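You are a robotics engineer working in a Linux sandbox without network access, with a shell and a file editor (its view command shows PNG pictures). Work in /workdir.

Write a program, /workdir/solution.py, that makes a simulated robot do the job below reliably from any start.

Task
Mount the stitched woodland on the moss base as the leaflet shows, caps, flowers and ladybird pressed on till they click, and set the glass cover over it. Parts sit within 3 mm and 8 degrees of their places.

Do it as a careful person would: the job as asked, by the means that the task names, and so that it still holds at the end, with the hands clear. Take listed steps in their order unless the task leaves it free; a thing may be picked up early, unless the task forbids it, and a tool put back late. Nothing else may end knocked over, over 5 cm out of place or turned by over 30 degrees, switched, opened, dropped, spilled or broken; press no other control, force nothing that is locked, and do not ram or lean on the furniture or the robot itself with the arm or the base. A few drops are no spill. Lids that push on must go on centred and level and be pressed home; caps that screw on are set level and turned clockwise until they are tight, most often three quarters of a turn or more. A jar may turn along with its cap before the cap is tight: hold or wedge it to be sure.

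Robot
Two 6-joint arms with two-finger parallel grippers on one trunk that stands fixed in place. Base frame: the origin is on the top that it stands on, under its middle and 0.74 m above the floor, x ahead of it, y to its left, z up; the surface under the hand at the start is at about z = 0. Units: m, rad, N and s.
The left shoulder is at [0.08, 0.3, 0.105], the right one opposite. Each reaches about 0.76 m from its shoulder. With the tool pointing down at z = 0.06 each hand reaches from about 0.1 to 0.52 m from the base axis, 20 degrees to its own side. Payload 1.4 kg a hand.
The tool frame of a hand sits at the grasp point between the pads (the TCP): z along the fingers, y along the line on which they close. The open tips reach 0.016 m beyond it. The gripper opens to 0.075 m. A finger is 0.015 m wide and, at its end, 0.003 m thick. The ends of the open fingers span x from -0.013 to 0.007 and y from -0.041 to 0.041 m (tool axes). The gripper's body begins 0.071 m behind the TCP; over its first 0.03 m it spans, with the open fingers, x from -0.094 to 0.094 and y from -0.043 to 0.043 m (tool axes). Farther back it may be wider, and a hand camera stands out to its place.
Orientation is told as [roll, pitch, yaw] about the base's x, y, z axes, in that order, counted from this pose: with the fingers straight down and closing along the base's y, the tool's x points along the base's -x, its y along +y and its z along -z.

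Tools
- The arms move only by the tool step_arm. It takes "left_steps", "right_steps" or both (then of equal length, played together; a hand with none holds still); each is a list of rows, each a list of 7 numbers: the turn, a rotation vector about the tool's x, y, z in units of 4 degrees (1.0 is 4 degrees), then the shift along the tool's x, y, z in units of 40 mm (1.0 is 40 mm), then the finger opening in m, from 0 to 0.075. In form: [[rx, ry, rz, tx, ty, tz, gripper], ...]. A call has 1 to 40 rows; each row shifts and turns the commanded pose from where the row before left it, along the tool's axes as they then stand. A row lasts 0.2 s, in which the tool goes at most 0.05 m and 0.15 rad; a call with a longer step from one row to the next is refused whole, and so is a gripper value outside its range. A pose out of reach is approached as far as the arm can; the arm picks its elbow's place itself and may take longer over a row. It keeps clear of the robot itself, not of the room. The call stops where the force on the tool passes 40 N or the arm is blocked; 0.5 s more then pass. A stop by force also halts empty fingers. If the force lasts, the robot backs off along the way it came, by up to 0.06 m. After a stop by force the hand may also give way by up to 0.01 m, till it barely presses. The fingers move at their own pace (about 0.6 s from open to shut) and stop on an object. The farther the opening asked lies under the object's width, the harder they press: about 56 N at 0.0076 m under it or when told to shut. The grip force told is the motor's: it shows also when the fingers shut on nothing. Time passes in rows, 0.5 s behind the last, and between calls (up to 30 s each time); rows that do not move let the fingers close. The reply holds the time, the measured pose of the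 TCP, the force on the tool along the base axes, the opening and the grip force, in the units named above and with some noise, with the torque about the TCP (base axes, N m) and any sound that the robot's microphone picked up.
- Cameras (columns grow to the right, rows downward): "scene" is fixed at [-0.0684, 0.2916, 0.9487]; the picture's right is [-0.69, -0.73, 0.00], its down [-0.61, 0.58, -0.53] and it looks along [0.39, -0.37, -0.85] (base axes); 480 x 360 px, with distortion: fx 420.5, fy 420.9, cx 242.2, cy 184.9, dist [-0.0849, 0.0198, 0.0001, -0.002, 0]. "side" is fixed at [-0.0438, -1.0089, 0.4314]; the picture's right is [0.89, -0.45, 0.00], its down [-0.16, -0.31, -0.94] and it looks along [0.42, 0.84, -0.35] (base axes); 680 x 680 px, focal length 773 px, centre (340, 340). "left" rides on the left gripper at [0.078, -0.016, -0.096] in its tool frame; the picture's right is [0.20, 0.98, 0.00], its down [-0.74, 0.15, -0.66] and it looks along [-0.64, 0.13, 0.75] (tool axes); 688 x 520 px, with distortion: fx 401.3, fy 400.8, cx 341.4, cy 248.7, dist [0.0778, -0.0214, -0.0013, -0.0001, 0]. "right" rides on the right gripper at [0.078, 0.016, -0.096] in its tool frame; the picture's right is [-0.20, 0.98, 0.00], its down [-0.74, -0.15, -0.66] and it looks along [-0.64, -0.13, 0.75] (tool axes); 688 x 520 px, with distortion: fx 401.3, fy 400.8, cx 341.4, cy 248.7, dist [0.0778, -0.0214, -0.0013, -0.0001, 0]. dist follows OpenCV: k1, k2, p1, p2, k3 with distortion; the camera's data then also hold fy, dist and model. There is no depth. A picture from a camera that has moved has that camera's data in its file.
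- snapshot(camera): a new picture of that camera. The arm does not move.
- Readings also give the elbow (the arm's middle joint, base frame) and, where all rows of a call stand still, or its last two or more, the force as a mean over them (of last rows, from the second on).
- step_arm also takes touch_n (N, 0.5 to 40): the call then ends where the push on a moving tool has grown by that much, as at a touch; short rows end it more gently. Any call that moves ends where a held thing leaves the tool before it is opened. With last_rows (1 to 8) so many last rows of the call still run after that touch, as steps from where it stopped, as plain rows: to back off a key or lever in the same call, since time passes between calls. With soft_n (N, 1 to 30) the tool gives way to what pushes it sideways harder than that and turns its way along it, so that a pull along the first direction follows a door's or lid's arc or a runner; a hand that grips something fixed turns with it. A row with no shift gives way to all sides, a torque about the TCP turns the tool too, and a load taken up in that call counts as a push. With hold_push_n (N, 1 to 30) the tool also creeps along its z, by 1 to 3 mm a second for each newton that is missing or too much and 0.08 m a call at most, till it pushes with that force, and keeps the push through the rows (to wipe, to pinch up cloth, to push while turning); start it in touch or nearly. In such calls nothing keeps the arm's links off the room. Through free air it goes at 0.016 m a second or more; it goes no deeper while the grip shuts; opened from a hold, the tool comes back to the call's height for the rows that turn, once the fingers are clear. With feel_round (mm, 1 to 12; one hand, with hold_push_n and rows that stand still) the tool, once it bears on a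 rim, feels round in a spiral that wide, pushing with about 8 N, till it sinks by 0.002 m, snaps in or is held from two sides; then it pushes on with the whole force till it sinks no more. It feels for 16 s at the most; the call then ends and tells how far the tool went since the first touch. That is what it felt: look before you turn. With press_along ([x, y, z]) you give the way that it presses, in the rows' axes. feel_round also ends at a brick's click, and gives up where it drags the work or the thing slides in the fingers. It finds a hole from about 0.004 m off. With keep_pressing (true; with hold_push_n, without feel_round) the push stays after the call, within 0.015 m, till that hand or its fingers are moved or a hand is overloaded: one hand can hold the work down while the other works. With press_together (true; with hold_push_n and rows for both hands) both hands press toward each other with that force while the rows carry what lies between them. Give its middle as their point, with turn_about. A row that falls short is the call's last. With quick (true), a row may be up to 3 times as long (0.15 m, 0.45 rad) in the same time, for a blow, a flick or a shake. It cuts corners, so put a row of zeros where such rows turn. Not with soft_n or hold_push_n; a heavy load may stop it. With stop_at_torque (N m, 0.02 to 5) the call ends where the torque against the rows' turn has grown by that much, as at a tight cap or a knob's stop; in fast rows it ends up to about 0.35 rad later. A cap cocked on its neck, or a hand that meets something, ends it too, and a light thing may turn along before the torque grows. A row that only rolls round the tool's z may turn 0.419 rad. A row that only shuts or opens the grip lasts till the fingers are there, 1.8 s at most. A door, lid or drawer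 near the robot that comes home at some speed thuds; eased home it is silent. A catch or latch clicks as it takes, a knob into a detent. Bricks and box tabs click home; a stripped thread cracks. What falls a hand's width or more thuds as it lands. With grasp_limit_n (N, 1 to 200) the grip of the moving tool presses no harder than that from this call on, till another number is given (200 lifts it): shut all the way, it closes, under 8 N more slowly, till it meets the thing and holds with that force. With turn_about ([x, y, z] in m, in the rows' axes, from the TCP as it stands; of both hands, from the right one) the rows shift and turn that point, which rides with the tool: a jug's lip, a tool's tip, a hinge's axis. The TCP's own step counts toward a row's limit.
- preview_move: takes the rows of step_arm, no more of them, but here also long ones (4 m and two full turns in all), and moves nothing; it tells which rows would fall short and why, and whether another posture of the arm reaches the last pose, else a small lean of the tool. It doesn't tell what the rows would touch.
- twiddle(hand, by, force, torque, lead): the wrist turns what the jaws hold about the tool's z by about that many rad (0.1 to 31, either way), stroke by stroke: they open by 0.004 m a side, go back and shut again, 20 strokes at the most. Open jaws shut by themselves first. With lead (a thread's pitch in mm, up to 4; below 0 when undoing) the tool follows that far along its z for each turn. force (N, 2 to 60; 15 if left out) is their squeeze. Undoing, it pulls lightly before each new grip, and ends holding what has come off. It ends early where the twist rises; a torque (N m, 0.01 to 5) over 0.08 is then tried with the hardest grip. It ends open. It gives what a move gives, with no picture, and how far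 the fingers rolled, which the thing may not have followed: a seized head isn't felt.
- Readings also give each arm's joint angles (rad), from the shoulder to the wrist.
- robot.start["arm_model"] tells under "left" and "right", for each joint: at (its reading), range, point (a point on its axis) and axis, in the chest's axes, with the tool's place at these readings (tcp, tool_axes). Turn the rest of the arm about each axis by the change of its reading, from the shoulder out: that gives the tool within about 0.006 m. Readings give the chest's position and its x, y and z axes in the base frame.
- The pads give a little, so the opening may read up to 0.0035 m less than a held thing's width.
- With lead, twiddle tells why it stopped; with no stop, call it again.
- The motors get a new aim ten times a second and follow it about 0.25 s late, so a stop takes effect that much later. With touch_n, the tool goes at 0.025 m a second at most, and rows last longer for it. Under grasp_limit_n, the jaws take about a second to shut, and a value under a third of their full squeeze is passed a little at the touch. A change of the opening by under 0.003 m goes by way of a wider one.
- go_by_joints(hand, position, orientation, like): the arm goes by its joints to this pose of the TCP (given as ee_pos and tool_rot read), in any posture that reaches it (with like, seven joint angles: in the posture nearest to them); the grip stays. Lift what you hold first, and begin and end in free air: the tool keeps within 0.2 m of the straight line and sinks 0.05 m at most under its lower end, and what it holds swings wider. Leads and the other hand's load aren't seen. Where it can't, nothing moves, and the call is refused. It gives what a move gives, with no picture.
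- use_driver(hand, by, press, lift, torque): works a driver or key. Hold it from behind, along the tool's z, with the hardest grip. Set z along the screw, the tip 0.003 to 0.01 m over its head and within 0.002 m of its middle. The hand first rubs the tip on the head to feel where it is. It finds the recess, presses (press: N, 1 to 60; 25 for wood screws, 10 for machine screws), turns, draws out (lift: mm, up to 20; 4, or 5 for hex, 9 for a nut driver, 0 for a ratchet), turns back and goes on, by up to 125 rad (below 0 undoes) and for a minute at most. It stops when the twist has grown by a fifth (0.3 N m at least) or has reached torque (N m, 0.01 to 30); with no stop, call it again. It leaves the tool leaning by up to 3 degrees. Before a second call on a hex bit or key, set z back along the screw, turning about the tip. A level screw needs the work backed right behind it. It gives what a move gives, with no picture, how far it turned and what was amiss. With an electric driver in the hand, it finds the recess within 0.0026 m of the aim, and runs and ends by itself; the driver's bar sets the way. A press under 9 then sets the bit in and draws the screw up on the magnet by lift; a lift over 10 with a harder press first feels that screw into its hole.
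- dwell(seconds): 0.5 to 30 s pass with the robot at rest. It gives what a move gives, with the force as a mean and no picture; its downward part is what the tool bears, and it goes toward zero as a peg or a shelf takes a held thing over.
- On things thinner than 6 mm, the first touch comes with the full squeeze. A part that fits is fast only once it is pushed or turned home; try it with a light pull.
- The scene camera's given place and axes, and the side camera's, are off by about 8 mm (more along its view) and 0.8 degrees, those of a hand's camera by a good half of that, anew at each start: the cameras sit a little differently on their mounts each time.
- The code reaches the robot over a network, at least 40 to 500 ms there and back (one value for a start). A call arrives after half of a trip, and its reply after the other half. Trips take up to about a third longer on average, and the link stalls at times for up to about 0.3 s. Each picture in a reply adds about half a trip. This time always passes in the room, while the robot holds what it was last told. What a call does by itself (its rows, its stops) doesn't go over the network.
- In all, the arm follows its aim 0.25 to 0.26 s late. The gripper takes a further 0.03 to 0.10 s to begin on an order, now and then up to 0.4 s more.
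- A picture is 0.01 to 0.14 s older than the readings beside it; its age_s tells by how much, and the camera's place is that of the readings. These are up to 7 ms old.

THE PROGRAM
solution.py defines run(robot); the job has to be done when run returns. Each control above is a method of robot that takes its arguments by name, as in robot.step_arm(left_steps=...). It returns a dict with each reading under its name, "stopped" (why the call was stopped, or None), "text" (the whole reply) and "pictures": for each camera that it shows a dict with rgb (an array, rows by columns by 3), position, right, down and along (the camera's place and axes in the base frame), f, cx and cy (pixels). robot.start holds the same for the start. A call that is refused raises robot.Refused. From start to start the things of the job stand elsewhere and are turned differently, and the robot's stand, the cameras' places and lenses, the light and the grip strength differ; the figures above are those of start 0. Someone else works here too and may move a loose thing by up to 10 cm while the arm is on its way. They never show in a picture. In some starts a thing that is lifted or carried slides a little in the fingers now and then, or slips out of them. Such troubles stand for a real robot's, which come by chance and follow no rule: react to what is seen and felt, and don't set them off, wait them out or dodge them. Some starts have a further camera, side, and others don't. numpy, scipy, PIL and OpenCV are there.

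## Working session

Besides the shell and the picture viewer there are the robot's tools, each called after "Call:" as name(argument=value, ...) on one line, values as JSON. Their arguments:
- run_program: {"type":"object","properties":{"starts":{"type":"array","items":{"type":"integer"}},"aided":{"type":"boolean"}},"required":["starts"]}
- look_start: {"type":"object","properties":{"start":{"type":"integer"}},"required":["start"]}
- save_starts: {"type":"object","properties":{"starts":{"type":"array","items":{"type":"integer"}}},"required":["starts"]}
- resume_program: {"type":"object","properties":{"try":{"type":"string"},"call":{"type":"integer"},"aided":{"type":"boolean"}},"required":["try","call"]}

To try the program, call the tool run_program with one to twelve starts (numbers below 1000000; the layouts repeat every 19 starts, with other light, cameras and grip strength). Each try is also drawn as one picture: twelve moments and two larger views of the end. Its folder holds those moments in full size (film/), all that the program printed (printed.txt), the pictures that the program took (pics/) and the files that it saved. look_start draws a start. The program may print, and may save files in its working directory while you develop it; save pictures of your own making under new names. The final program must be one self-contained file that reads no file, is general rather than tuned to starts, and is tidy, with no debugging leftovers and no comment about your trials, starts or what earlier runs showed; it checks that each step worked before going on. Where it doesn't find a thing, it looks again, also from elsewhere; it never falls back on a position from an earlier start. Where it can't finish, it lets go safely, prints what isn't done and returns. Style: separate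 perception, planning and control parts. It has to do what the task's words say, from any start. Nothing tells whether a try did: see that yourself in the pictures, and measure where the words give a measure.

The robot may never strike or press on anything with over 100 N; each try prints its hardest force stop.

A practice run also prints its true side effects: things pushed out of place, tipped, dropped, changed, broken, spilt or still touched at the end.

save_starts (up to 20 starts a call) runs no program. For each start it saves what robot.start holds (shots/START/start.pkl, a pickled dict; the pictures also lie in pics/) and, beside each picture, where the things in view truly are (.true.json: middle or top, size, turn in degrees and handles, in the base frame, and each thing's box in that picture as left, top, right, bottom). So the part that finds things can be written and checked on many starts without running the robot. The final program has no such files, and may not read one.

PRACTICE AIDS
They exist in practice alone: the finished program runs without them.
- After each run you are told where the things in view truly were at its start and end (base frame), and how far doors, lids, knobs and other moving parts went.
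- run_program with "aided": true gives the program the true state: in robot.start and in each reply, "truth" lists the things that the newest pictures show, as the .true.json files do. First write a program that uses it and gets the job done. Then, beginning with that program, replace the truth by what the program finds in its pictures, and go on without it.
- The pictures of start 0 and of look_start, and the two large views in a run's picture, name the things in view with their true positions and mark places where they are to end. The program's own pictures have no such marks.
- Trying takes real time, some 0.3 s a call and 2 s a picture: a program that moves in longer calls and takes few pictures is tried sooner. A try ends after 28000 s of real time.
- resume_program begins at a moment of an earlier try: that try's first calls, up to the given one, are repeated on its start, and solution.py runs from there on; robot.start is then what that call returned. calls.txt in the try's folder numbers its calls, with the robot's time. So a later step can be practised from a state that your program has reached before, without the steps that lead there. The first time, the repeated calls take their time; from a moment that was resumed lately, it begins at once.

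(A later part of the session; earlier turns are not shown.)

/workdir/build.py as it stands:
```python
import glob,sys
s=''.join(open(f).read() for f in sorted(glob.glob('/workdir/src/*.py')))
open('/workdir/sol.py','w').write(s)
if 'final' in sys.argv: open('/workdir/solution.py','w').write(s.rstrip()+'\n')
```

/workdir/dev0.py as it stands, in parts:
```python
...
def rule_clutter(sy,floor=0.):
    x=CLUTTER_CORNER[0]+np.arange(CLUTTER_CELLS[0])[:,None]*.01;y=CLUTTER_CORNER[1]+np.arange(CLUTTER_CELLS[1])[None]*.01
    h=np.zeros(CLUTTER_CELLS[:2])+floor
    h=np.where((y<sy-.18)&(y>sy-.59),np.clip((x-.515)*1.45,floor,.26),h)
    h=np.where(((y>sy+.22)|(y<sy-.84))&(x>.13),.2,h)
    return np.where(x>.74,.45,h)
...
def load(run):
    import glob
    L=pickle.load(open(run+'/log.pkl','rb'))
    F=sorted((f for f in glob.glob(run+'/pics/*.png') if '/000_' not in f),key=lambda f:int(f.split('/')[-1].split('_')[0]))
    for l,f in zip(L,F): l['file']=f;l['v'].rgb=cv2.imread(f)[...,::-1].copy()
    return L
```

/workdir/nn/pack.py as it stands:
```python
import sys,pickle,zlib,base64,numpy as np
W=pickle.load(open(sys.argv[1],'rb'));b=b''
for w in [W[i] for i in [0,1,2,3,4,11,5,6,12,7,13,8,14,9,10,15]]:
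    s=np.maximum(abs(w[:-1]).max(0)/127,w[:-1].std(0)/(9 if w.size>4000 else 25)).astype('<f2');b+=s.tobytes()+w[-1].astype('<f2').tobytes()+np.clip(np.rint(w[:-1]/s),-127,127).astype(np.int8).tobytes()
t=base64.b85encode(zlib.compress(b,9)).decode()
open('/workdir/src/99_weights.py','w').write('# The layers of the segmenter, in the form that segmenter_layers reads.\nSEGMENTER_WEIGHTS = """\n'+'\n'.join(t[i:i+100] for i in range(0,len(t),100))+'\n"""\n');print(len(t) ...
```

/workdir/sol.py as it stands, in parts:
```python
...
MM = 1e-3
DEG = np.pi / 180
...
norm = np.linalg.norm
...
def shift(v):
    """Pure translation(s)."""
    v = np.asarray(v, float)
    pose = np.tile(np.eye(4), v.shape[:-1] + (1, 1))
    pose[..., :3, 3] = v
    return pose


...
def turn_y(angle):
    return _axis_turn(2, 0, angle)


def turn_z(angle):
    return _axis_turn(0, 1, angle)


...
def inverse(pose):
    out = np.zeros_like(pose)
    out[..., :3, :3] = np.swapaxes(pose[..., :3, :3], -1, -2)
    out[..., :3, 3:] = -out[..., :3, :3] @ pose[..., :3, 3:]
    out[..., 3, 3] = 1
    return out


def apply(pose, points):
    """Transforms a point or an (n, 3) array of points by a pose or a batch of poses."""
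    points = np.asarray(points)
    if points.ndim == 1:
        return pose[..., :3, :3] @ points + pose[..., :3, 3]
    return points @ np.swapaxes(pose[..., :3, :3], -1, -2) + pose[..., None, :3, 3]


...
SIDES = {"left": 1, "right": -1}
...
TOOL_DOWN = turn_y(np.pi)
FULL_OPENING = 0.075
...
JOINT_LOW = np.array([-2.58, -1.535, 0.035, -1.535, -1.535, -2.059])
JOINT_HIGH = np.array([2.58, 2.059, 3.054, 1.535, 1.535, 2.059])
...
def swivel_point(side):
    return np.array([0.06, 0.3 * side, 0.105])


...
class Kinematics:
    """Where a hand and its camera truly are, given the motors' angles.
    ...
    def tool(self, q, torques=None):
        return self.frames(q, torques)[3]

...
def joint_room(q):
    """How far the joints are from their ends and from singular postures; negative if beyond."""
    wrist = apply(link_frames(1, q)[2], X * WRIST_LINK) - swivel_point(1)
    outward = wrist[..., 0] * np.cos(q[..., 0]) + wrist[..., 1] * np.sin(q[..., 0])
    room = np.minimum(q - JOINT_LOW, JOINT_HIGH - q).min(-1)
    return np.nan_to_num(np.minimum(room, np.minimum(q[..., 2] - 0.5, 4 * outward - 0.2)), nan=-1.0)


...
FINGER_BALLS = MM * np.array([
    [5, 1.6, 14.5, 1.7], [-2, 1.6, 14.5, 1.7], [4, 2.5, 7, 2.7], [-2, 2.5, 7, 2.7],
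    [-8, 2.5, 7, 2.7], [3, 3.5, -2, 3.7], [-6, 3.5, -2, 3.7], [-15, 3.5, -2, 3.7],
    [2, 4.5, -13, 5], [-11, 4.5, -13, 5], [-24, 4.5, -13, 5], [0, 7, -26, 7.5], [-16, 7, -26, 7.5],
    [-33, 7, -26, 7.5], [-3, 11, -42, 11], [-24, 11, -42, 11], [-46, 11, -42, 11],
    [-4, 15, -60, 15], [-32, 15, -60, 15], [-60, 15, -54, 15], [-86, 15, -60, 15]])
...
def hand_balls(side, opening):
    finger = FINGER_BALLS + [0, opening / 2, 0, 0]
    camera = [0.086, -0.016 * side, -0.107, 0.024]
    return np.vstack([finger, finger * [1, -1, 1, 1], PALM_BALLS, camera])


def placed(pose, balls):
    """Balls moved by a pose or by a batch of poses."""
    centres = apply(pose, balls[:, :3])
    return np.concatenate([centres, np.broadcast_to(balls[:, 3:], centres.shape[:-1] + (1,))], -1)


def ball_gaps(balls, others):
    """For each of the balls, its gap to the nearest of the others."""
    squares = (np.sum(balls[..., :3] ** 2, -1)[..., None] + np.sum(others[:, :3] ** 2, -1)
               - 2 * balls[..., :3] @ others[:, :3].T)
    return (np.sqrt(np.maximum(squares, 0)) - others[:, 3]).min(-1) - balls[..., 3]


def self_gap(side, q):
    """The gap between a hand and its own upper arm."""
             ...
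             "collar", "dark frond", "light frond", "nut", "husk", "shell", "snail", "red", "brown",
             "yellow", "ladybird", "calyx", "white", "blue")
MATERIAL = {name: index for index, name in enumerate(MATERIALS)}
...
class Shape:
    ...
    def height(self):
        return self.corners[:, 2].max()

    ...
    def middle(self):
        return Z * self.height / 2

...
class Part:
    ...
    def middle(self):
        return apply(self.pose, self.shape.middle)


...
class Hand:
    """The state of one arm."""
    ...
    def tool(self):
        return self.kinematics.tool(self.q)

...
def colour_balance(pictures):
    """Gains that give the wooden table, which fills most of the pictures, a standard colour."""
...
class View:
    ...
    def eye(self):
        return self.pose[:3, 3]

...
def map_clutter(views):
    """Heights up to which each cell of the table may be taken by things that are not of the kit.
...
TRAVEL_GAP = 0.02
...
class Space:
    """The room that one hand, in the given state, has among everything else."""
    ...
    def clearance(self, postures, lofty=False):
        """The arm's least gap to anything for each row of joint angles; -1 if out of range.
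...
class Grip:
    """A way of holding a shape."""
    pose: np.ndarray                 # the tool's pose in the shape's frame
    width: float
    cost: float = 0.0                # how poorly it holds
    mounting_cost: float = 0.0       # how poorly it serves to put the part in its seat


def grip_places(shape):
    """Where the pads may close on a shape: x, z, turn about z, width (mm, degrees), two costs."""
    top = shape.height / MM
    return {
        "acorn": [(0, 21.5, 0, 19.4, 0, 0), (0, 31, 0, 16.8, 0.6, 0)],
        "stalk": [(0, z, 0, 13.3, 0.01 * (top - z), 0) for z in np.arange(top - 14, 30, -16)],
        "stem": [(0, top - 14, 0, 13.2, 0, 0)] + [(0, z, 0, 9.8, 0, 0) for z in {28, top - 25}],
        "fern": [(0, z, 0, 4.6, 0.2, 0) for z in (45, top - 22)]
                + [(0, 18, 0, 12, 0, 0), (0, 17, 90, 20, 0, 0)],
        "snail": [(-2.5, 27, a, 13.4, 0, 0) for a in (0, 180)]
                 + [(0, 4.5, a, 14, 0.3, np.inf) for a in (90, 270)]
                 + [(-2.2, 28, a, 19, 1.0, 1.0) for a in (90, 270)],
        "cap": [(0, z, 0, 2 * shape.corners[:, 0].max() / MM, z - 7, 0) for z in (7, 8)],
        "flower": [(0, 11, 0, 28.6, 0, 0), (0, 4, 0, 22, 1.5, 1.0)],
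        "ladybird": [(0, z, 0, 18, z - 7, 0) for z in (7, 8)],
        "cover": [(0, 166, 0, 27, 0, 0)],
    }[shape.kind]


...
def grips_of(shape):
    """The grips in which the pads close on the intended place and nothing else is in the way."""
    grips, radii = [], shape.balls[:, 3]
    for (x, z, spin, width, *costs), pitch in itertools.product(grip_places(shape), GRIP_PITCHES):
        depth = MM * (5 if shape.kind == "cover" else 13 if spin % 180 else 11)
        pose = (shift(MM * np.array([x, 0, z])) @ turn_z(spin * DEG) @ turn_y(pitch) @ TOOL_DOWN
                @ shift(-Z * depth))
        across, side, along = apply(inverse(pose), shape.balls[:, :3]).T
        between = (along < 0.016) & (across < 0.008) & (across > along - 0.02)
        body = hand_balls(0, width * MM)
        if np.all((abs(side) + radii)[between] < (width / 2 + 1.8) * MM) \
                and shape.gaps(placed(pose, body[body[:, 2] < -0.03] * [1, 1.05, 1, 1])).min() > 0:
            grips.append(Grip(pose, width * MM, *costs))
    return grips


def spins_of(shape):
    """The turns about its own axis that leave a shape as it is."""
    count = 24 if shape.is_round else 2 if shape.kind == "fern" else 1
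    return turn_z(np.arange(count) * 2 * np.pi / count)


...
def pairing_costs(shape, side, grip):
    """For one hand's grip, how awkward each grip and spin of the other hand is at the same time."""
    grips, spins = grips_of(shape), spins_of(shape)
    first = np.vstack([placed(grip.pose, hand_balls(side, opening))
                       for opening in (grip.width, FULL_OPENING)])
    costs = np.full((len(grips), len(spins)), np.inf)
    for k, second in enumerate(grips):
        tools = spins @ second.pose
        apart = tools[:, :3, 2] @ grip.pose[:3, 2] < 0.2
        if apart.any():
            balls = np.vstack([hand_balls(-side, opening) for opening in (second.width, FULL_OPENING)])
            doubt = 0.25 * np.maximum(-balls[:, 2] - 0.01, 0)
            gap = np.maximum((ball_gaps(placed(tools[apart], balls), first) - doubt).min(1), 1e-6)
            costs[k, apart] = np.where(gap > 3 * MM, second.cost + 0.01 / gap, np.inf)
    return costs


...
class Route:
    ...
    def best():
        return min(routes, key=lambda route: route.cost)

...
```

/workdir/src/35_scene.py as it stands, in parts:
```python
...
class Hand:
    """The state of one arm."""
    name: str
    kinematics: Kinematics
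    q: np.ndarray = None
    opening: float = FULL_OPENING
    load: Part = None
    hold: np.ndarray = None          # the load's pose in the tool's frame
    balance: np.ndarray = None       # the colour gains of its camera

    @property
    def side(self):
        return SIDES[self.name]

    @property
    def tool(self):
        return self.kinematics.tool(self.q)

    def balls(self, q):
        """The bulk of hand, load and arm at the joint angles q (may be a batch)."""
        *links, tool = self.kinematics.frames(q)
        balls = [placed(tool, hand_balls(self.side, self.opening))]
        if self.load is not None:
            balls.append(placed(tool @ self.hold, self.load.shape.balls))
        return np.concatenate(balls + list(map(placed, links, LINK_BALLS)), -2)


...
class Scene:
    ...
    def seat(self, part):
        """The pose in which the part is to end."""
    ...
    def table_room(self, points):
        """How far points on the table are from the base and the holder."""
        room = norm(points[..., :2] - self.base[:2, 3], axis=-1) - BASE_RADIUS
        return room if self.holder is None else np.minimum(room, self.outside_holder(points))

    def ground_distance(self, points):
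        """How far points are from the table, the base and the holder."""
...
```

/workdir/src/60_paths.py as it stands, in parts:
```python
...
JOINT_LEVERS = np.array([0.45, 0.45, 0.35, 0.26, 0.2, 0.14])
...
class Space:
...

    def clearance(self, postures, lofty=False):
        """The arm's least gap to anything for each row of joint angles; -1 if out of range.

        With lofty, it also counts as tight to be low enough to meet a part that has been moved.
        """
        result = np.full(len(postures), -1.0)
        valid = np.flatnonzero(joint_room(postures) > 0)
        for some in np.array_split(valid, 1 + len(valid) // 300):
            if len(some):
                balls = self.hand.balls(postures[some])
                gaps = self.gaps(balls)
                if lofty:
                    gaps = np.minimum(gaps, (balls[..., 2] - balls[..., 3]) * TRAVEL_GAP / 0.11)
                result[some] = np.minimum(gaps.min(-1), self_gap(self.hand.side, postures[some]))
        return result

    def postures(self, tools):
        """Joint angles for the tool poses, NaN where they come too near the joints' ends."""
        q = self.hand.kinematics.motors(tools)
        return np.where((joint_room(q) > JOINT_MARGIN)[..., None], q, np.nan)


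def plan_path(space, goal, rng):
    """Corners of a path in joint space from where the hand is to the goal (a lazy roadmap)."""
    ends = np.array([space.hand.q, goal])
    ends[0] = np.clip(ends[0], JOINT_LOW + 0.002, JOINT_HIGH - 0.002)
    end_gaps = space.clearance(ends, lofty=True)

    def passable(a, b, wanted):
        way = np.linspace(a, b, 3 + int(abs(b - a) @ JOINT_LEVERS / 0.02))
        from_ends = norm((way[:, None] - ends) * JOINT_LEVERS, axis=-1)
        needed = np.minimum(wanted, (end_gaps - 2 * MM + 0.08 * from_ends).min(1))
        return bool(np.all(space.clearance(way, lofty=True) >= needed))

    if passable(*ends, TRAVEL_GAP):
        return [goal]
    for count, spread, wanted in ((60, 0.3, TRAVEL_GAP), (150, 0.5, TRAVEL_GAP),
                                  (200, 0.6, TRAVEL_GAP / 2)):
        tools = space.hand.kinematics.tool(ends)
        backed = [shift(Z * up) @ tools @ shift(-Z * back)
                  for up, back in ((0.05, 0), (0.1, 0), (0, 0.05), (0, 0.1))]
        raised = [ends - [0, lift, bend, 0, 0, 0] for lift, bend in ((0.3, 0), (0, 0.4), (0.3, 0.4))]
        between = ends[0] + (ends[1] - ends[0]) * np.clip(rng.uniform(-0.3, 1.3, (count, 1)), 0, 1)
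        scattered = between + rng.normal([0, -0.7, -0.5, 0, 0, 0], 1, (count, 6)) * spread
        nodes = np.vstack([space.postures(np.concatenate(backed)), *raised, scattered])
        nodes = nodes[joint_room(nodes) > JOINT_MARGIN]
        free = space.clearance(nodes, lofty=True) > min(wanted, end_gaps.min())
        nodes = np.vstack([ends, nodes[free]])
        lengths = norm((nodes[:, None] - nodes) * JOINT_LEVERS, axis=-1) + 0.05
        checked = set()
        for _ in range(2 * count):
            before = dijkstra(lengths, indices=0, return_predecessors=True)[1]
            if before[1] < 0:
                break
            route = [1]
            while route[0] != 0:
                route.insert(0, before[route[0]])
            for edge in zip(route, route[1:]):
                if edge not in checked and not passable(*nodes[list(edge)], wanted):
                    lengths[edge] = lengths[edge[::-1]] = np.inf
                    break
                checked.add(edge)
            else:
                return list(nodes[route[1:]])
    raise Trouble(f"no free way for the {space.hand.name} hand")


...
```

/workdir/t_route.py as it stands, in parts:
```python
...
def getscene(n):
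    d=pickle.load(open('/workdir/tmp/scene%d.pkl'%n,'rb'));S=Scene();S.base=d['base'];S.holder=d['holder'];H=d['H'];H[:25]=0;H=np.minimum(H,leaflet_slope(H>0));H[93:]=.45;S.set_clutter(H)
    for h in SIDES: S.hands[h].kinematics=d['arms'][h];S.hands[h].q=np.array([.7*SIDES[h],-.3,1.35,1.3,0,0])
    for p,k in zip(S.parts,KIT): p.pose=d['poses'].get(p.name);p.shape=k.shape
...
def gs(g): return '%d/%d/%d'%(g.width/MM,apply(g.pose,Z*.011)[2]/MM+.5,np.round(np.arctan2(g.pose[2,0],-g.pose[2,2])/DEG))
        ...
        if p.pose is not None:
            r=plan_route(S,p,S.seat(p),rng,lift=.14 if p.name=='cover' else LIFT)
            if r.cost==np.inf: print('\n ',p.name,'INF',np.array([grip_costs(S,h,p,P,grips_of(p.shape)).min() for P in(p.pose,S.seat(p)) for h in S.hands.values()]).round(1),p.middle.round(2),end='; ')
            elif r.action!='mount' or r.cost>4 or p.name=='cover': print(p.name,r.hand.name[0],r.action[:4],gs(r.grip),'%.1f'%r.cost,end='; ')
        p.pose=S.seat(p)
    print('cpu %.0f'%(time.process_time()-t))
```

View /workdir/v/a.png

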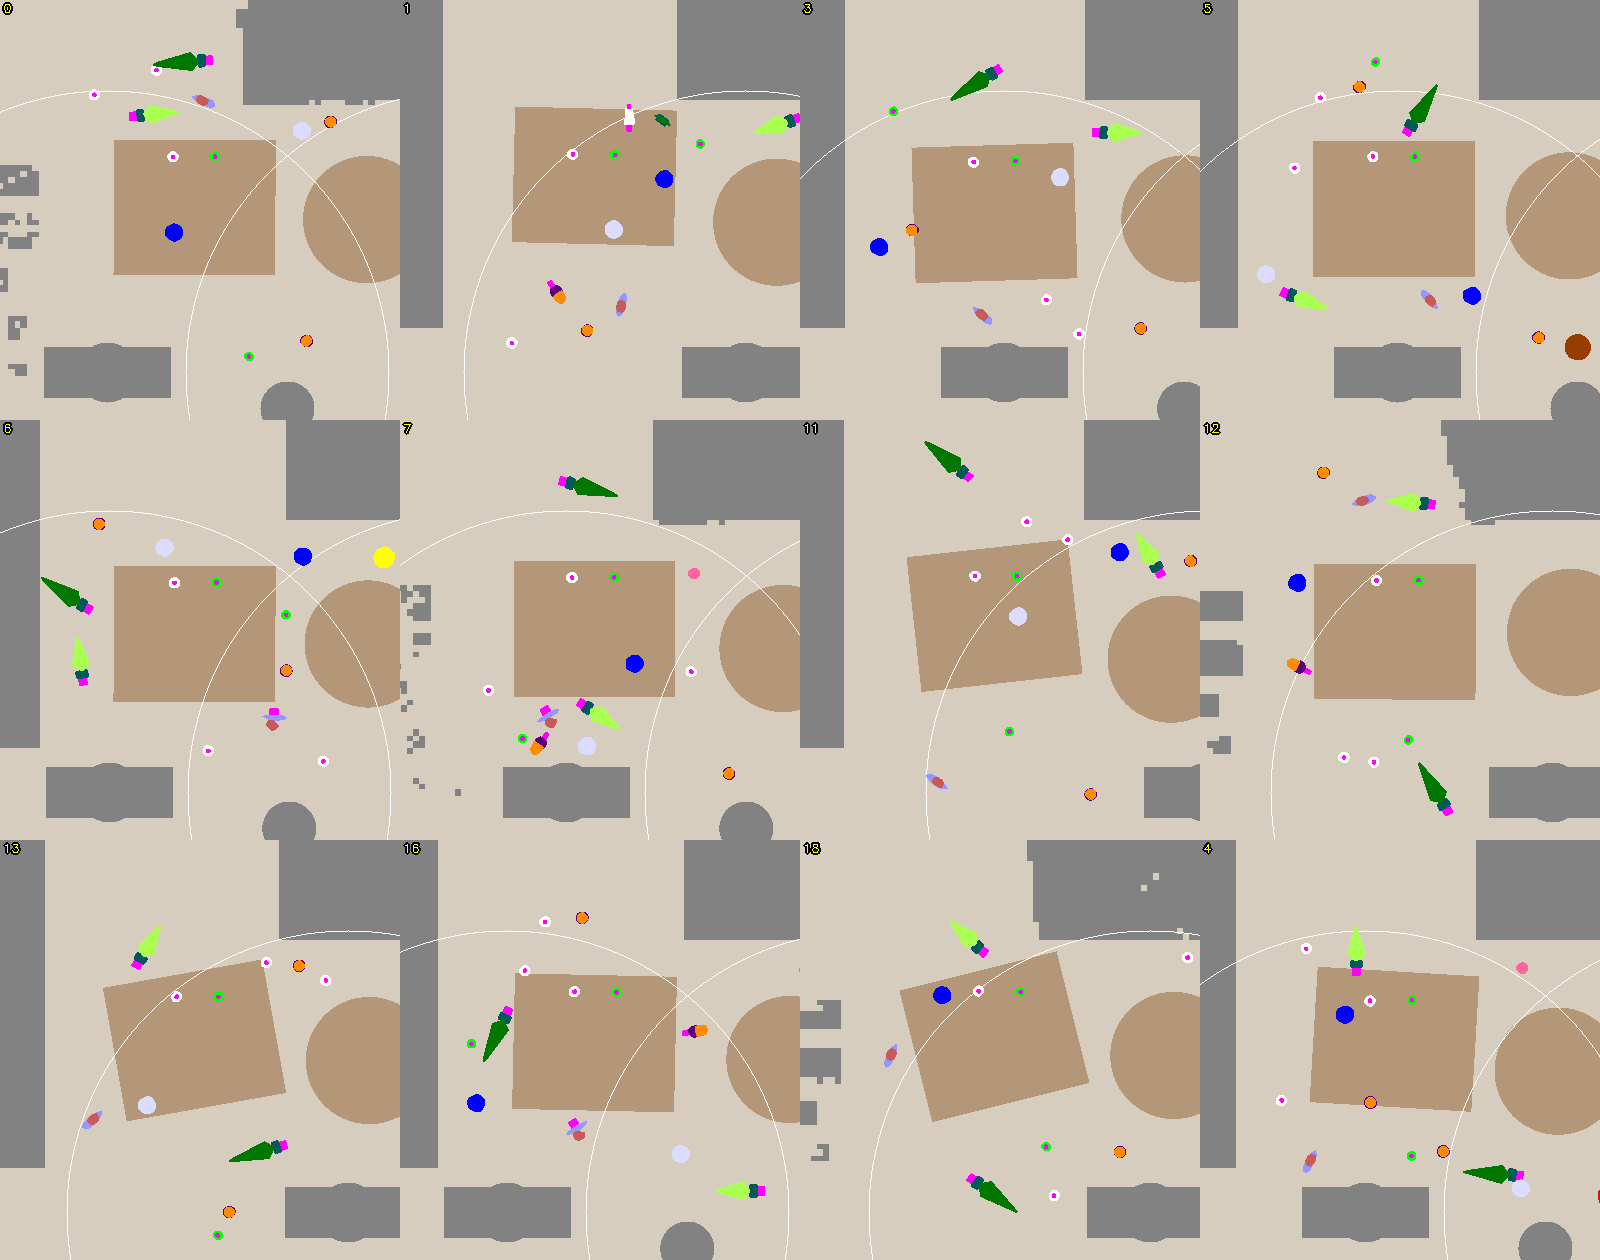

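```bash
cd /workdir; python3 nn/pack.py nn/w3.pkl; cat > src/62_grips.py <<'E'
# =============================================================================================
# Planning: grips, and how a part gets from where it lies to its seat
# =============================================================================================

APPROACH, LIFT, COVER_LIFT = 0.032, 0.026, 0.145
GRIP_PITCHES = DEG * np.r_[-160, -140, -125, -110:111:10, 125, 140, 160, 180]
HANDOVER_COST, SET_DOWN_COST = 4.0, 3.0
FINGER_CORNERS = MM * np.array([[x, y, 16] for x in (-3.5, 6.5) for y in (0, 3)])


@dataclass(eq=False)
class Grip:
    """A way of holding a shape."""
    pose: np.ndarray                 # the tool's pose in the shape's frame
    width: float
    cost: float = 0.0                # how poorly it holds
    mounting_cost: float = 0.0       # how poorly it serves to put the part in its seat


@dataclass(eq=False)
class Reach:
    """How a hand takes or leaves a part in some grip at some place."""
    cost: float = np.inf
    tool: np.ndarray = None
    opening: float = FULL_OPENING


def grip_places(shape):
    """Where the pads may close on a shape: x, z, turn about z, width (mm, degrees), two costs."""
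    top = shape.height / MM
    return {
        "acorn": [(0, 21.5, 0, 19.4, 0, 0), (0, 31, 0, 16.8, 0.6, 0), (0, 4, 0, 8, 0.3, np.inf)],
        "stalk": [(0, z, 0, 13.3, 0.01 * (top - z), 0) for z in np.arange(top - 14, 30, -16)]
                 + [(0, 15, 0, 17, 0.5, 1), (0, 4, 0, 8, 0.5, np.inf)],
        "stem": [(0, z, 0, 9.8, 0, 0) for z in {28, top - 25}]
                + [(0, top - 14, 0, 13.2, 0.5, 0), (0, 4, 0, 8, 0.5, np.inf)],
        "fern": [(0, z, 0, 4.6, 0.2, 0) for z in (44, top - 24)]
                + [(0, 18, 0, 12, 0, 0), (0, 17, 90, 20, 0, 0), (0, 4, 0, 5, 0.3, np.inf)],
        "snail": [(-2.5, 27, a, 13.4, 0, 0) for a in (0, 180)]
                 + [(0, 4.5, a, 14 if a % 180 else 5, 0.3, np.inf) for a in (0, 90, 180, 270)]
                 + [(-2.2, 28, a, 19, 1.0, 1.0) for a in (90, 270)],
        "cap": [(0, 7, 0, 2 * shape.corners[:, 0].max() / MM, 0, 0)],
        "flower": [(0, 11, 0, 28.6, 0, 0), (0, 4, 0, 22, 1.5, 1.0)],
        "ladybird": [(0, 7, 0, 18, 0, 0)],
        "cover": [(0, 168, 0, 27, 0, 0)],
    }[shape.kind]


@lru_cache(maxsize=None)
def grips_of(shape):
    """The grips in which the pads close on the intended place and nothing else is in the way."""
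    grips, radii = [], shape.balls[:, 3]
    depth = 5 * MM if shape.kind == "cover" else 11 * MM
    for (x, z, spin, width, *costs), pitch in itertools.product(grip_places(shape), GRIP_PITCHES):
        pose = (shift(MM * np.array([x, 0, z])) @ turn_z(spin * DEG) @ turn_y(pitch) @ TOOL_DOWN
                @ shift(-Z * depth))
        across, side, along = apply(inverse(pose), shape.balls[:, :3]).T
        between = (along < 0.016) & (across < 0.008) & (across > along - 0.02)
        body = hand_balls(0, width * MM + 2 * MM)
        if np.all((abs(side) + radii)[between] < (width / 2 + 1.8) * MM) \
                and shape.gaps(placed(pose, body[body[:, 2] < -0.03])).min() > 0:
            grips.append(Grip(pose, width * MM, *costs))
    return grips


def spins_of(shape, loose=False):
    """The turns about its own axis that leave a shape as it is.

    With loose, also those that closing fingers undo.
    """
    if shape.is_round:
        return turn_z(np.arange(24) * np.pi / 12)
    slack = np.array([0, -7, 7, -14, 14] if loose else [0]) * DEG
    return turn_z(np.r_[slack, slack + np.pi] if shape.kind == "fern" else slack)


def plan_reaches(scene, hand, part, pose, grips, ignore=()):
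    """For each grip, the best way of taking or leaving the part at the pose."""
    shape, space = part.shape, Space(scene, hand, [part, *ignore], other=None)
    spins = spins_of(shape, loose=pose is part.pose)
    askew = 0 if shape.is_round else 4 * abs(spins[:, 1, 0])
    foot = scene.ground_distance(apply(pose, shape.corners)).min()
    foot = foot if abs(foot) < 8 * MM else 0
    lift = shift(Z * (COVER_LIFT if shape.kind == "cover" else LIFT))

    # Finger tips that would meet the ground take the part less deeply.
    tools = pose @ spins @ np.array([grip.pose for grip in grips])[:, None]
    backs = np.zeros(tools.shape[:2])
    for grip, some, back in zip(grips, tools, backs):
        corners = FINGER_CORNERS + Y * (grip.width / 2 + 4 * MM)
        heights = scene.ground_distance(apply(some, np.vstack([corners, corners * [1, -1, 1]])))
        back[:] = np.maximum(foot - heights.min(1), 0) / np.maximum(-some[:, 2, 2], 0.1)
    tools = tools @ shift(-Z * backs[..., None])
    postures = space.postures(np.stack([tools, tools @ shift(-Z * APPROACH / 2),
                                        tools @ shift(-Z * APPROACH), lift @ tools], 2))
    costs = (np.arccos(-tools[..., 2, 2].clip(-1, 1)) ** 2 * 0.8 + (backs / (2.5 * MM)) ** 2 + askew
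             + 0.08 / np.maximum(joint_room(postures).min(-1), 1e-6))
    reaches = [Reach() for _ in grips]
    for k, grip in enumerate(grips):
        valid = np.flatnonzero((costs[k] < 9) & (backs[k] < 3.6 * MM) & (tools[k, :, 2, 2] < 0.1))
        if len(valid):
            q = postures[k, valid]
            balls = replace(hand, load=None, opening=grip.width + 7 * MM).balls(q)
            doubt = 0.04 * (norm(balls[..., :3] - balls[..., :1, :3], axis=-1) - grip.width).clip(0)
            gaps = (space.gaps(balls, 4 * MM - foot) - doubt).min(-1)
            gap = np.minimum(gaps, self_gap(hand.side, q)).min(1)
            total = costs[k, valid] + grip.cost + 4 * MM / np.maximum(gap, 1e-6)
            j = total.argmin()
            if gap[j] > MM:
                reaches[k] = Reach(total[j], tools[k, valid[j]],
                                   grip.width + 6 * MM + min(gap[j], 7 * MM))
    return reaches


def costs_of(reaches):
    return np.array([reach.cost for reach in reaches])


def pairing_costs(shape, side, grip):
    """For one hand's grip, how awkward each grip and spin of the other hand is at the same time."""
    grips, spins = grips_of(shape), spins_of(shape)
    first = placed(grip.pose, hand_balls(side, grip.width + 6 * MM))
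    costs = np.full((len(grips), len(spins)), np.inf)
    for k, second in enumerate(grips):
        tools = spins @ second.pose
        apart = tools[:, :3, 2] @ grip.pose[:3, 2] < 0.2
        if shape.is_round:
            apart[1::2] = False
        if apart.any():
            balls = np.vstack([hand_balls(-side, second.width)[:2 * len(FINGER_BALLS)],
                               hand_balls(-side, second.width + 0.016)])
            doubt = 0.2 * np.maximum(-balls[:, 2] - 0.01, 0)
            gap = np.maximum((ball_gaps(placed(tools[apart], balls), first) - doubt).min(1), 1e-6)
            costs[k, apart] = np.where(gap > 3 * MM, second.cost + 0.01 / gap, np.inf)
    return costs


def plan_meeting(scene, giver, offset, rng):
    """A posture of the giver, in mid-air, at which the other tool can be at the offset from its own."""
    taker = replace(scene.other(giver), opening=FULL_OPENING)
    count = 6000
    tools = (shift(rng.uniform([0.2, -0.15, 0.14], [0.5, 0.15, 0.38], (count, 3)))
             @ turn_z(rng.uniform(-np.pi, np.pi, count)) @ turn_y(np.arccos(rng.uniform(-1, 1, count)))
             @ turn_z(rng.uniform(-np.pi, np.pi, count)))[:, None]
    spaces = Space(scene, giver, other=None), Space(scene, taker, other=None)
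    stages = shift([0 * Z, -APPROACH * Z])
    giving, taking = spaces[0].postures(tools @ stages), spaces[1].postures(tools @ offset @ stages)
    room = np.minimum(joint_room(giving), joint_room(taking)).min(1)
    for k in np.argsort(-room)[:60]:
        if room[k] > 0.1 and spaces[0].clearance(giving[k]).min() > TRAVEL_GAP \
                and spaces[1].clearance(taking[k]).min() > TRAVEL_GAP:
            return giving[k, 0]
    return None


def free_spots(scene, part, rest, hands, rng, shun=None):
    """Resting poses on the table, clear of other things and handy for the hands, best first."""
    count = 800
    spots = (shift(rng.uniform([0.12, -0.7, 0], [0.55, 0.7, 0], (count, 3)))
             @ turn_z(rng.uniform(-np.pi, np.pi, count)) @ rest)
    places = apply(spots, part.shape.middle)
    room = np.minimum(
        Space(scene, hands[0], [part], other=None).gaps(placed(spots, part.shape.balls), np.inf).min(1),
        scene.table_room(apply(spots, part.shape.corners[::3])).min(1))
    cost = np.max([abs(norm((places - swivel_point(hand.side))[:, :2], axis=1) - 0.3)
                   for hand in hands], 0) - 5 * np.minimum(room, 0.035)
    if shun is not None:
        cost -= 3 * np.minimum(norm(places - shun, axis=1), 0.12 + part.shape.height)
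    order = np.argsort(cost)
    return spots[order[room[order] > 0.012]]


@dataclass
class Route:
    """The first stage of a part's way: who takes it how, and what is done with it then."""
    cost: float = np.inf
    hand: Hand = None
    grip: Grip = None
    pick: Reach = None
    spot: np.ndarray = None          # where it is set down, if so
    takers: list = None              # the grips in which the other hand may take it over, if so


class RoutePlanner:
    """Finds the cheapest way to bring a part from where it is, held or not, to its seat."""

    def __init__(self, scene, part, rng, ignore=()):
        self.scene, self.part, self.rng, self.ignore = scene, part, rng, ignore
        self.grips, self.best = grips_of(part.shape), Route()
        self.mounting = lru_cache(self.mounting)

    def costs(self, hand, pose, grips):
        return costs_of(plan_reaches(self.scene, hand, self.part, pose, grips, self.ignore))

    def mounting(self, hand, grip=None):
        grips = [grip] if grip else self.grips
        return (self.costs(hand, self.scene.seat(self.part), grips)
                + [grip.mounting_cost for grip in grips])

    def offer(self, route, cost, **details):
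        if route.cost + cost < self.best.cost:
            self.best = replace(route, cost=route.cost + cost, **details)

    def beginnings(self):
        """The ways in which a hand has, or can get, hold of the part, cheapest first."""
        part, routes = self.part, []
        for hand in self.scene.hands.values():
            if hand.load is part:
                return [Route(0.0, hand, replace(hand.grip, pose=inverse(hand.hold), cost=0.0))]
        for hand in self.scene.hands.values():
            picks = plan_reaches(self.scene, hand, part, part.pose, self.grips, self.ignore)
            routes += [Route(pick.cost + self.rng.uniform(0, 0.5 * part.failures), hand, grip, pick)
                       for grip, pick in zip(self.grips, picks) if pick.cost < np.inf]
        return sorted(routes, key=lambda route: route.cost)

    def plan(self):
        routes = self.beginnings()
        for route in routes:
            self.offer(route, self.mounting(route.hand)[self.grips.index(route.grip)] if route.pick
                       else self.mounting(route.hand, route.grip)[0])
        distinct = {(route.hand, route.grip.width, round(route.grip.pose[2, 0])): route
                    for route in routes[::-1]}
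        for route in sorted(distinct.values(), key=lambda route: route.cost)[:6]:
            self.try_set_down(route)
            self.try_handover(route)
        return self.best

    def try_set_down(self, route):
        """Offers to stand the part on the table, to be taken anew by either hand."""
        shape = self.part.shape
        detour = SET_DOWN_COST + 60 * shape.height * shape.has_peg
        if shape.has_peg and shape.height > 0.05:
            return
        for hand in self.scene.hands.values():
            if route.cost + detour < self.best.cost - 1 > self.mounting(hand).min() + detour:
                for spot in free_spots(self.scene, self.part, np.eye(4), [route.hand, hand],
                                       self.rng)[:3 if shape.is_round else 8]:
                    down = self.costs(route.hand, spot, [route.grip])[0]
                    if down < np.inf:
                        onward = self.costs(hand, spot, self.grips) + self.mounting(hand)
                        self.offer(route, detour + down / 2 + onward.min(), spot=spot)

    def try_handover(self, route):
        """Offers to pass the part to the other hand, which mounts it or passes it back."""
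        shape, hand, other = self.part.shape, route.hand, self.scene.other(route.hand)
        if shape.kind == "cover" or route.cost + HANDOVER_COST + 1 > self.best.cost:
            return
        taking = pairing_costs(shape, hand.side, route.grip)
        onward = self.mounting(other).copy()
        if (taking.min(1) + onward).min() > HANDOVER_COST + 2:
            for k in np.argsort(taking.min(1))[:14]:
                back = pairing_costs(shape, other.side, self.grips[k]).min(1) + self.mounting(hand)
                onward[k] = min(onward[k], HANDOVER_COST + back.min())
        totals = HANDOVER_COST + taking + onward[:, None]
        order = [np.unravel_index(k, totals.shape) for k in np.argsort(totals, None)[:12]]
        self.offer(route, totals.min(), takers=[
            replace(self.grips[k], pose=spins_of(shape)[spin] @ self.grips[k].pose)
            for k, spin in order if totals[k, spin] < np.inf])

    def plan_aside(self, shun):
        """The cheapest way to put the part, resting as it does, down well away from a point."""
        part = self.part
        rest = min(part.shape.rests, key=lambda rest: abs(rest[2, 2] - part.pose[2, 2])
                   + 0.1 * abs(rest[2, 1] - part.pose[2, 1]))
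        for route in self.beginnings()[:4]:
            for spot in free_spots(self.scene, part, rest, [route.hand], self.rng, shun)[:4]:
                self.offer(route, self.costs(route.hand, spot, [route.grip])[0], spot=spot)
        return self.best


E
python3 - <<'E'
s=open('src/35_scene.py').read()
s=s.replace("""    balance: np""","""    grip: object = None              # the Grip in which it took the load
    balance: np""");open('src/35_scene.py','w').write(s)
s=open('t_route.py').read()
a=s.index("            r=plan_route");b=s.index("        p.pose=S.seat(p)")
s=s[:a]+'''            P=RoutePlanner(S,p,rng);r=P.plan()
            if r.cost==np.inf: print('\\n ',p.name,'INF',np.array([P.costs(h,x,P.grips).min() for x in(p.pose,S.seat(p)) for h in S.hands.values()]).round(1),p.middle.round(2),'alone %.1f'%RoutePlanner(S,p,rng,S.parts[S.parts.index(p):]).plan().cost,end='; ')
            elif r.cost>4: print(p.name,r.hand.name[0],'hand' if r.takers else 'set' if r.spot is not None else '',gs(r.grip),'%.1f'%r.cost,end='; ')
'''+s[b:]
open('t_route.py','w').write(s)
E
python3 build.py; cat > t12.py <<'E'
from dev0 import *
CC=pickle.load(open('CC.pkl','rb'));O=pickle.load(open('nn/poses2.pkl','rb'))
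for r,C in CC.items():
    n=int(r.split('start')[1]);o=O[r];V=[v for v in C.views if v.opening<.004]
    for v in V: v.rgb=cv2.imread(v.file)[...,::-1].copy();v.size=np.array([688,520])
    bal={h:colour_balance([v.rgb for v in V if v.hand==h]) for h in SIDES}
    for v in V: v.balance=bal[v.hand];v.segments;v.rgb=None
    H=map_clutter(V)
    if '004' in r: H=np.minimum(H,rule_clutter(o['sy']))
    pickle.dump(dict(base=C.base,holder=o['W']@shift([.337,o['sy']-.035,0]),H=H,arms=C.arms,poses=o['poses'],bal=bal),open('tmp/scene%d.pkl'%n,'wb'))
    for v in V: del v.segments
E
python3 t12.py; python3 t_route.py 0 1 3 5 6 7 11 12 13 14 16 18 2 4 17
```

```text
144669
0: tall fern l hand 20/17/-70 12.8; short fern l hand 20/17/100 6.3; cpu 6
1: inner acorn l  16/31/50 4.3; short stalk l hand 8/4/-110 8.3; tall fern l hand 4/75/40 12.5; short fern l hand 20/17/-80 12.7; cpu 7
3: snail l  19/28/10 5.9; tall fern l hand 20/17/70 8.5; short fern l hand 20/17/100 6.6; blue flower l hand 28/11/-160 6.4; cpu 7
5: 
  tall fern INF [inf inf 0.8 0.8] [0.5  0.26 0.  ] alone 6.7; short fern l hand 20/17/80 6.6; blue flower l hand 28/11/160 6.4; cpu 6
6: snail l hand 14/5/80 6.8; tall fern l hand 20/17/-100 6.2; short fern l hand 20/17/-90 6.9; 
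  red cap INF [inf inf 0.6 0.5] [ 0.15 -0.32  0.01] alone 2.0; 
  ladybird INF [inf 1.1 2.7 2.1] [ 0.35 -0.26  0.  ] alone inf; cpu 9
7: outer acorn l hand 8/4/90 8.1; snail l hand 14/5/100 8.0; tall fern l hand 20/17/-90 7.4; short fern l hand 20/17/80 7.1; ladybird r  18/7/20 4.1; cpu 5
11: 
  tall fern INF [inf inf 0.7 inf] [0.61 0.73 0.01] alone inf; 
  short fern INF [1.1 inf 0.6 inf] [0.46 0.4  0.  ] alone inf; cpu 4
12: inner acorn l hand 8/4/-110 8.7; 
  snail INF [inf inf 0.5 inf] [0.55 0.61 0.02] alone 8.5; 
  tall fern INF [1.1 inf 0.6 inf] [0.07 0.5  0.  ] alone 13.8; 
  short fern INF [4.2 inf 0.7 inf] [0.54 0.54 0.  ] alone 19.3; cpu 6
13: 
  short stalk INF [inf inf 0.6 1.1] [0.48 0.44 0.02] alone 5.1; tall fern l hand 20/17/100 13.3; short fern l hand 20/17/110 9.0; cpu 4
14: tall fern r hand 20/17/90 7.3; short fern l hand 20/17/-125 6.3; cpu 5
16: 
  inner acorn INF [inf inf 0.9 0.7] [0.55 0.18 0.02] alone inf; outer acorn l hand 8/4/-100 7.7; snail r hand 14/5/70 11.3; 
  short stalk INF [inf inf 0.8 0.6] [0.46 0.27 0.03] alone inf; 
  medium stalk INF [inf inf 0.7 0.5] [0.54 0.24 0.03] alone inf; 
  tall fern INF [inf inf 1.1 0.7] [0.36 0.32 0.  ] alone inf; short fern l hand 20/17/80 6.7; 
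  short stem INF [inf inf 0.9 0.8] [0.34 0.36 0.03] alone inf; 
  blue flower INF [inf inf 1.1 0.6] [0.24 0.35 0.01] alone inf; 
  red cap INF [inf inf 1.1 0.6] [ 0.15 -0.32  0.01] alone inf; cpu 8
18: snail l set 19/28/-30 8.5; tall fern l hand 20/17/90 12.8; 
  short fern INF [inf inf 0.7 1.3] [0.52 0.6  0.  ] alone 7.6; cpu 5
2: tall fern l hand 20/17/-125 6.3; short fern r hand 20/17/-90 10.2; ladybird r hand 18/7/180 9.9; cpu 4
4: 
  tall fern INF [inf inf 0.6 0.8] [0.12 0.09 0.  ] alone 6.2; short fern l hand 20/17/-100 6.3; cpu 7
17: tall fern l hand 20/17/90 6.3; short fern l hand 20/17/100 6.2; cpu 4
```

```bash
cd /workdir; python3 - <<'E'
s=open('src/62_grips.py').read()
s=s.replace("""[(0, z, 0, 4.6, 0.2, 0) for z in (44, top - 24)]
                + [(0, 18, 0, 12, 0, 0), (0, 17, 90, 20, 0, 0), (0, 4, 0, 5, 0.3, np.inf)],""","""[(0, z, 0, 4.6, 0.004 * z, 0) for z in (38, 50, top - 18)]
                + [(0, z, 90, 20, 0, 0) for z in (16, 19.5)]
                + [(0, 18, 0, 12, 0, 0), (0, 3, 0, 5, 0.3, np.inf)],""")
s=s.replace("APPROACH, LIFT, COVER_LIFT = 0.032, 0.026, 0.145\n","")
s=s.replace('''def plan_reaches(''','''def approach_of(shape):
    """The step along the fingers from a grip to where they are clear of the shape."""
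    return -Z * min(0.032, shape.height + 6 * MM)


def lift_of(shape):
    """The step up from its seat to where a shape is clear."""
    return Z * (0.145 if shape.kind == "cover" else 0.026 if shape.has_peg else 0.018)


def plan_reaches(''')
s=s.replace("""    lift = shift(Z * (COVER_LIFT if shape.kind == "cover" else LIFT))
""","")
s=s.replace("""    postures = space.postures(np.stack([tools, tools @ shift(-Z * APPROACH / 2),
                                        tools @ shift(-Z * APPROACH), lift @ tools], 2))
""","""    stages = [tools @ shift(share * approach_of(shape)) for share in (0, 0.5, 1)]
    postures = space.postures(np.stack(stages + [shift(lift_of(shape)) @ tools], 2))
""").replace("shift([0 * Z, -APPROACH * Z])","shift([0 * Z, -0.035 * Z])")
open('src/62_grips.py','w').write(s)
s=open('src/60_paths.py').read()
a=s.index("    def clearance(");b=s.index("    def postures(")
s=s[:a]+'''    def margins(self, postures):
        """For each row of joint angles, the arm's least gap to anything and its least height."""
        result = np.full((len(postures), 2), -1.0)
        valid = np.flatnonzero(joint_room(postures) > 0)
        for some in np.array_split(valid, 1 + len(valid) // 300):
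            if len(some):
                balls = self.hand.balls(postures[some])
                gaps = np.minimum(self.gaps(balls).min(-1), self_gap(self.hand.side, postures[some]))
                result[some] = np.c_[gaps, (balls[..., 2] - balls[..., 3]).min(-1)]
        return result

    def clearance(self, postures):
        return self.margins(postures)[:, 0]

'''+s[b:]
a=s.index("def plan_path(");b=s.index("        tools = space.hand.kinematics.tool(ends)")
s=s[:a]+'''def plan_path(space, goal, rng):
    """Corners of a path in joint space from where the hand is to the goal (a lazy roadmap).

    Away from its ends, the path keeps a gap to everything and runs above all loose parts.
    """
    ends = np.array([space.hand.q, goal])
    ends[0] = np.clip(ends[0], JOINT_LOW + 0.002, JOINT_HIGH - 0.002)
    end_margins = space.margins(ends) - 2 * MM

    def passable(a, b, strictness):
        way = np.linspace(a, b, 3 + int(abs(b - a) @ JOINT_LEVERS / 0.02))
        from_ends = norm((way[:, None] - ends) * JOINT_LEVERS, axis=-1)[..., None]
        needed = np.minimum(np.array([TRAVEL_GAP, 0.11]) * (0.4 + 0.6 * strictness),
                            (end_margins + from_ends * [0.2, 0.25] * strictness).min(1))
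        return all(np.all(space.margins(way[k::3]) >= needed[k::3]) for k in (1, 2, 0))

    if passable(*ends, 1.0):
        return [goal]
    for count, spread, strictness in ((40, 0.3, 1.0), (100, 0.5, 0.5), (200, 0.6, 0.1)):
'''+s[b:]
s=s.replace("""        free = space.clearance(nodes, lofty=True) > min(wanted, end_gaps.min())
""","""        free = space.clearance(nodes) > min(TRAVEL_GAP, end_margins[:, 0].min() + 5 * MM)
""").replace("not passable(*nodes[list(edge)], wanted)","not passable(*nodes[list(edge)], strictness)")
s=s.replace("((0.05, 0), (0.1, 0), (0, 0.05), (0, 0.1))]","((0.04, 0), (0.1, 0), (0, 0.03), (0, 0.06), (0, 0.1))]").replace("for lift, bend in ((0.3, 0), (0, 0.4), (0.3, 0.4))]","\n                  for lift, bend in ((0.15, 0), (0.35, 0), (0, 0.4), (0.3, 0.4))]").replace("0, 0, 0] \n","0, 0, 0]\n")
open('src/60_paths.py','w').write(s)
E
python3 build.py; python3 t_route.py 1 6 11 12 13 18 2; grep -h -i "stop" runs/0*/printed.txt runs/0*/calls.txt | cut -c1-300 | sort | uniq | head; python3 - <<'E'
import sys;sys.path.insert(0,'/workdir')
import lib0
L=lib0.load('runs/006_start0');print(L[5]['r']['text']);print(list(L[5]['r']))
from dev0 import *
CC=pickle.load(open('CC.pkl','rb'))
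for v in CC['runs/006_start0'].views:
    if v.hand=='left': h=Hand('left',Kinematics(1));b=h.balls(v.q);print(v.tag,v.q.round(2),(b[:,2]-b[:,3]).min().round(3),v.eye.round(2))
E
```

```text
1: inner acorn l  16/31/50 4.3; short stalk l hand 8/4/-110 8.3; tall fern l hand 4/81/50 12.6; short fern l hand 20/20/-80 12.4; cpu 6
6: snail l hand 14/5/80 6.8; tall fern l hand 20/16/-100 6.4; short fern l hand 20/16/-90 6.7; 
  red cap INF [inf inf 0.6 0.5] [ 0.15 -0.32  0.01] alone 2.0; 
  ladybird INF [inf 1.1 2.6 1.9] [ 0.35 -0.26  0.  ] alone inf; cpu 7
11: 
  tall fern INF [inf inf 0.9 inf] [0.61 0.73 0.01] alone inf; 
  short fern INF [1.1 inf 0.6 inf] [0.46 0.4  0.  ] alone inf; cpu 5
12: inner acorn l hand 8/4/-110 8.7; 
  snail INF [inf inf 0.5 inf] [0.55 0.61 0.02] alone 8.5; 
  tall fern INF [1.1 inf 0.5 inf] [0.07 0.5  0.  ] alone 13.0; 
  short fern INF [4.1 inf 0.7 inf] [0.54 0.54 0.  ] alone 16.7; cpu 6
13: 
  short stalk INF [inf inf 0.6 1.1] [0.48 0.44 0.02] alone 5.1; tall fern l hand 20/16/-90 12.6; short fern l hand 20/16/110 9.0; cpu 5
18: snail l set 19/28/-30 8.5; tall fern l hand 20/16/90 9.6; 
  short fern INF [inf inf 0.6 1.2] [0.52 0.6  0.  ] alone 7.6; cpu 5
2: tall fern l hand 20/16/-125 6.5; short fern r hand 20/20/-90 9.9; ladybird r hand 18/7/180 9.7; cpu 5
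chest axes: [[1.0, 0.0, 0.0], [0.0, 1.0, 0.0], [0.0, 0.0, 1.0]] ['stopped', 'text', 'clock', 'left_ee_pos', 'left_tool_rot', 'left_contact_force', 'left_moment', 'left_width', 'left_grasp_force', 'left_joint angles', 'left_elbow', 'left hand out of reach, approached as far as the arm can', 'right_ee
flower head the left arm stopped: stopped in row 25 (left hand): the force on the tool passed its limit at 40 N (the readings are from after the stop); the commanded pose is now the measured one
flower head the right arm stopped: stopped in row 4 (right hand): the force on the tool passed its limit at 40 N (the readings are from after the stop); the commanded pose is now the measured one
stopped in row 12 (left hand): the force on the tool changed by as much as was asked; the commanded pose now lies on the row's line, as far along as the tool got [0.331, 0.3029, 0.0332]
stopped in row 12 (left hand): the force on the tool changed by as much as was asked; the commanded pose now lies on the row's line, as far along as the tool got [0.3317, 0.3033, 0.033]
stopped in row 12 (left hand): the force on the tool changed by as much as was asked; the commanded pose now lies on the row's line, as far along as the tool got | _moment: [0.03, 0.0, 0.03]
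stopped in row 12 (left hand): the force on the tool changed by as much as was asked; the commanded pose now lies on the row's line, as far along as the tool got | nt: [0.02, 0.02, -0.02]
taken ['stopped', 'text', 'taken', 'truth', 'pictures']
toadstool cap the right arm stopped: stopped in row 23 (right hand): the force on the tool passed its limit at 40 N (the readings are from after the stop); the commanded pose is now the measured oneTraceback (most recent call last):
  File "<stdin>", line 3, in <module>
KeyError: 'text'
```

```bash
cd /workdir; python3 - <<'E'
import sys;sys.path.insert(0,'/workdir')
from t_route import *
CC=pickle.load(open('CC.pkl','rb'))
for v in CC['runs/006_start0'].views:
    if v.hand=='left': h=Hand('left',Kinematics(1));b=h.balls(v.q);print(v.tag,v.q.round(2),(b[:,2]-b[:,3]).min().round(3),v.eye.round(2))
for n,name in((11,'short fern'),(6,'ladybird')):
  S=getscene(n)
  for p in S.parts:
    if p.name==name: break
    p.pose=S.seat(p)
  P=RoutePlanner(S,p,np.random.default_rng(0));print([(gs(r.grip),round(float(r.cost),1)) for r in P.beginnings()])
  for h in S.hands.values(): print(h.name,[(gs(g),round(float(c),1)) for g,c in zip(P.grips,P.mounting(h)) if c<99])
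E
grep -rh "out of reach" runs/0*/printed.txt | cut -c1-1200 | head -2
```

```text
survey [-0.89  0.11  1.35  1.41 -0.68 -1.63] 0.171 [ 0.15 -0.05  0.39]
survey [-0.15  0.12  1.35  1.41 -0.68 -1.64] 0.171 [0.36 0.11 0.4 ]
survey [ 0.6   0.12  1.35  1.41 -0.68 -1.65] 0.171 [0.41 0.37 0.4 ]
survey [ 1.35  0.11  1.35  1.41 -0.69 -1.65] 0.17 [0.27 0.59 0.4 ]
survey [ 0.8   0.12  1.35  1.41 -0.01 -0.01] 0.17 [0.22 0.44 0.28]
survey [ 0.01  0.12  1.36  1.41 -0.01 -0.  ] 0.171 [0.27 0.28 0.27]
survey [-0.69  0.11  1.36  1.41 -0.01 -0.  ] 0.171 [0.21 0.15 0.27]
survey [-1.29  0.03  1.49  1.39  0.83  1.69] 0.171 [0.26 0.07 0.4 ]
survey [-0.6   0.03  1.5   1.38  0.84  1.7 ] 0.171 [0.36 0.25 0.41]
survey [0.15 0.04 1.49 1.38 0.86 1.69] 0.171 [0.31 0.47 0.41]
survey [0.9  0.04 1.49 1.38 0.86 1.69] 0.171 [0.13 0.6  0.41]
base [-0.6   0.08  1.58  1.04 -0.53 -1.71] 0.171 [ 0.27 -0.02  0.34]
base [-0.96  0.31  1.09  1.35 -0.08 -1.73] 0.166 [ 0.2  -0.12  0.33]
base [-1.06  0.26  1.14  1.34  0.05 -1.78] 0.167 [ 0.17 -0.12  0.32]
base [-1.01  0.57  1.02  1.33  0.09 -1.75] 0.113 [ 0.22 -0.17  0.22]
base [-0.77  0.55  0.96  1.41 -0.29 -1.65] 0.154 [ 0.29 -0.11  0.29]
base [-0.48  0.52  1.26  1.29 -0.74 -1.81] 0.135 [ 0.4  -0.03  0.28]
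base [-0.82  0.34  1.45  0.96 -0.25 -1.39] 0.107 [ 0.23 -0.09  0.24]
base [-0.73  0.54  0.98  1.38 -0.37 -1.39] 0.154 [ 0.27 -0.09  0.3 ]
[('20/16/-100', 1.1), ('20/20/-100', 1.1), ('20/16/-110', 1.2), ('20/20/-110', 1.2), ('20/16/-90', 3.6), ('20/20/-90', 3.8)]
left [('4/38/-30', 3.5), ('4/38/-20', 0.8), ('4/38/-10', 0.6), ('4/38/0', 0.6), ('4/38/10', 1.2), ('4/50/-30', 1.1), ('4/50/-20', 0.7), ('4/50/-10', 0.6), ('4/50/0', 0.7), ('4/63/-40', 1.3), ('4/63/-30', 0.9), ('4/63/-20', 0.7), ('4/63/-10', 0.7), ('4/63/0', 0.8), ('20/16/30', 2.6), ('20/16/40', 3.4), ('20/19/40', 1.9), ('12/18/-20', 1.7), ('12/18/-10', 1.3), ('12/18/0', 1.1), ('12/18/10', 1.5)]
right []
[('18/7/180', 1.1), ('18/7/-160', 1.1), ('18/7/160', 1.4), ('18/7/140', 2.2)]
left [('18/7/-80', 3.6), ('18/7/-70', 4.1), ('18/7/30', 3.5), ('18/7/40', 2.6), ('18/7/50', 2.7), ('18/7/60', 3.4)]
right [('18/7/-80', 4.5), ('18/7/-70', 4.3), ('18/7/-30', 3.4), ('18/7/-20', 2.4), ('18/7/-10', 1.9), ('18/7/0', 3.1), ('18/7/10', 2.4), ('18/7/20', 2.4), ('18/7/30', 2.4), ('18/7/40', 2.3), ('18/7/50', 2.6)]
left hand out of reach, approached as far as the arm can: row 1 (row 1: joint 4 at its end (1 is at the shoulder); short by 0.005 m and 0.0 rad)
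right hand out of reach, approached as far as the arm can: row 1 (row 1: joint 4 at its end (1 is at the shoulder); short by 0.014 m and 0.0 rad)
```

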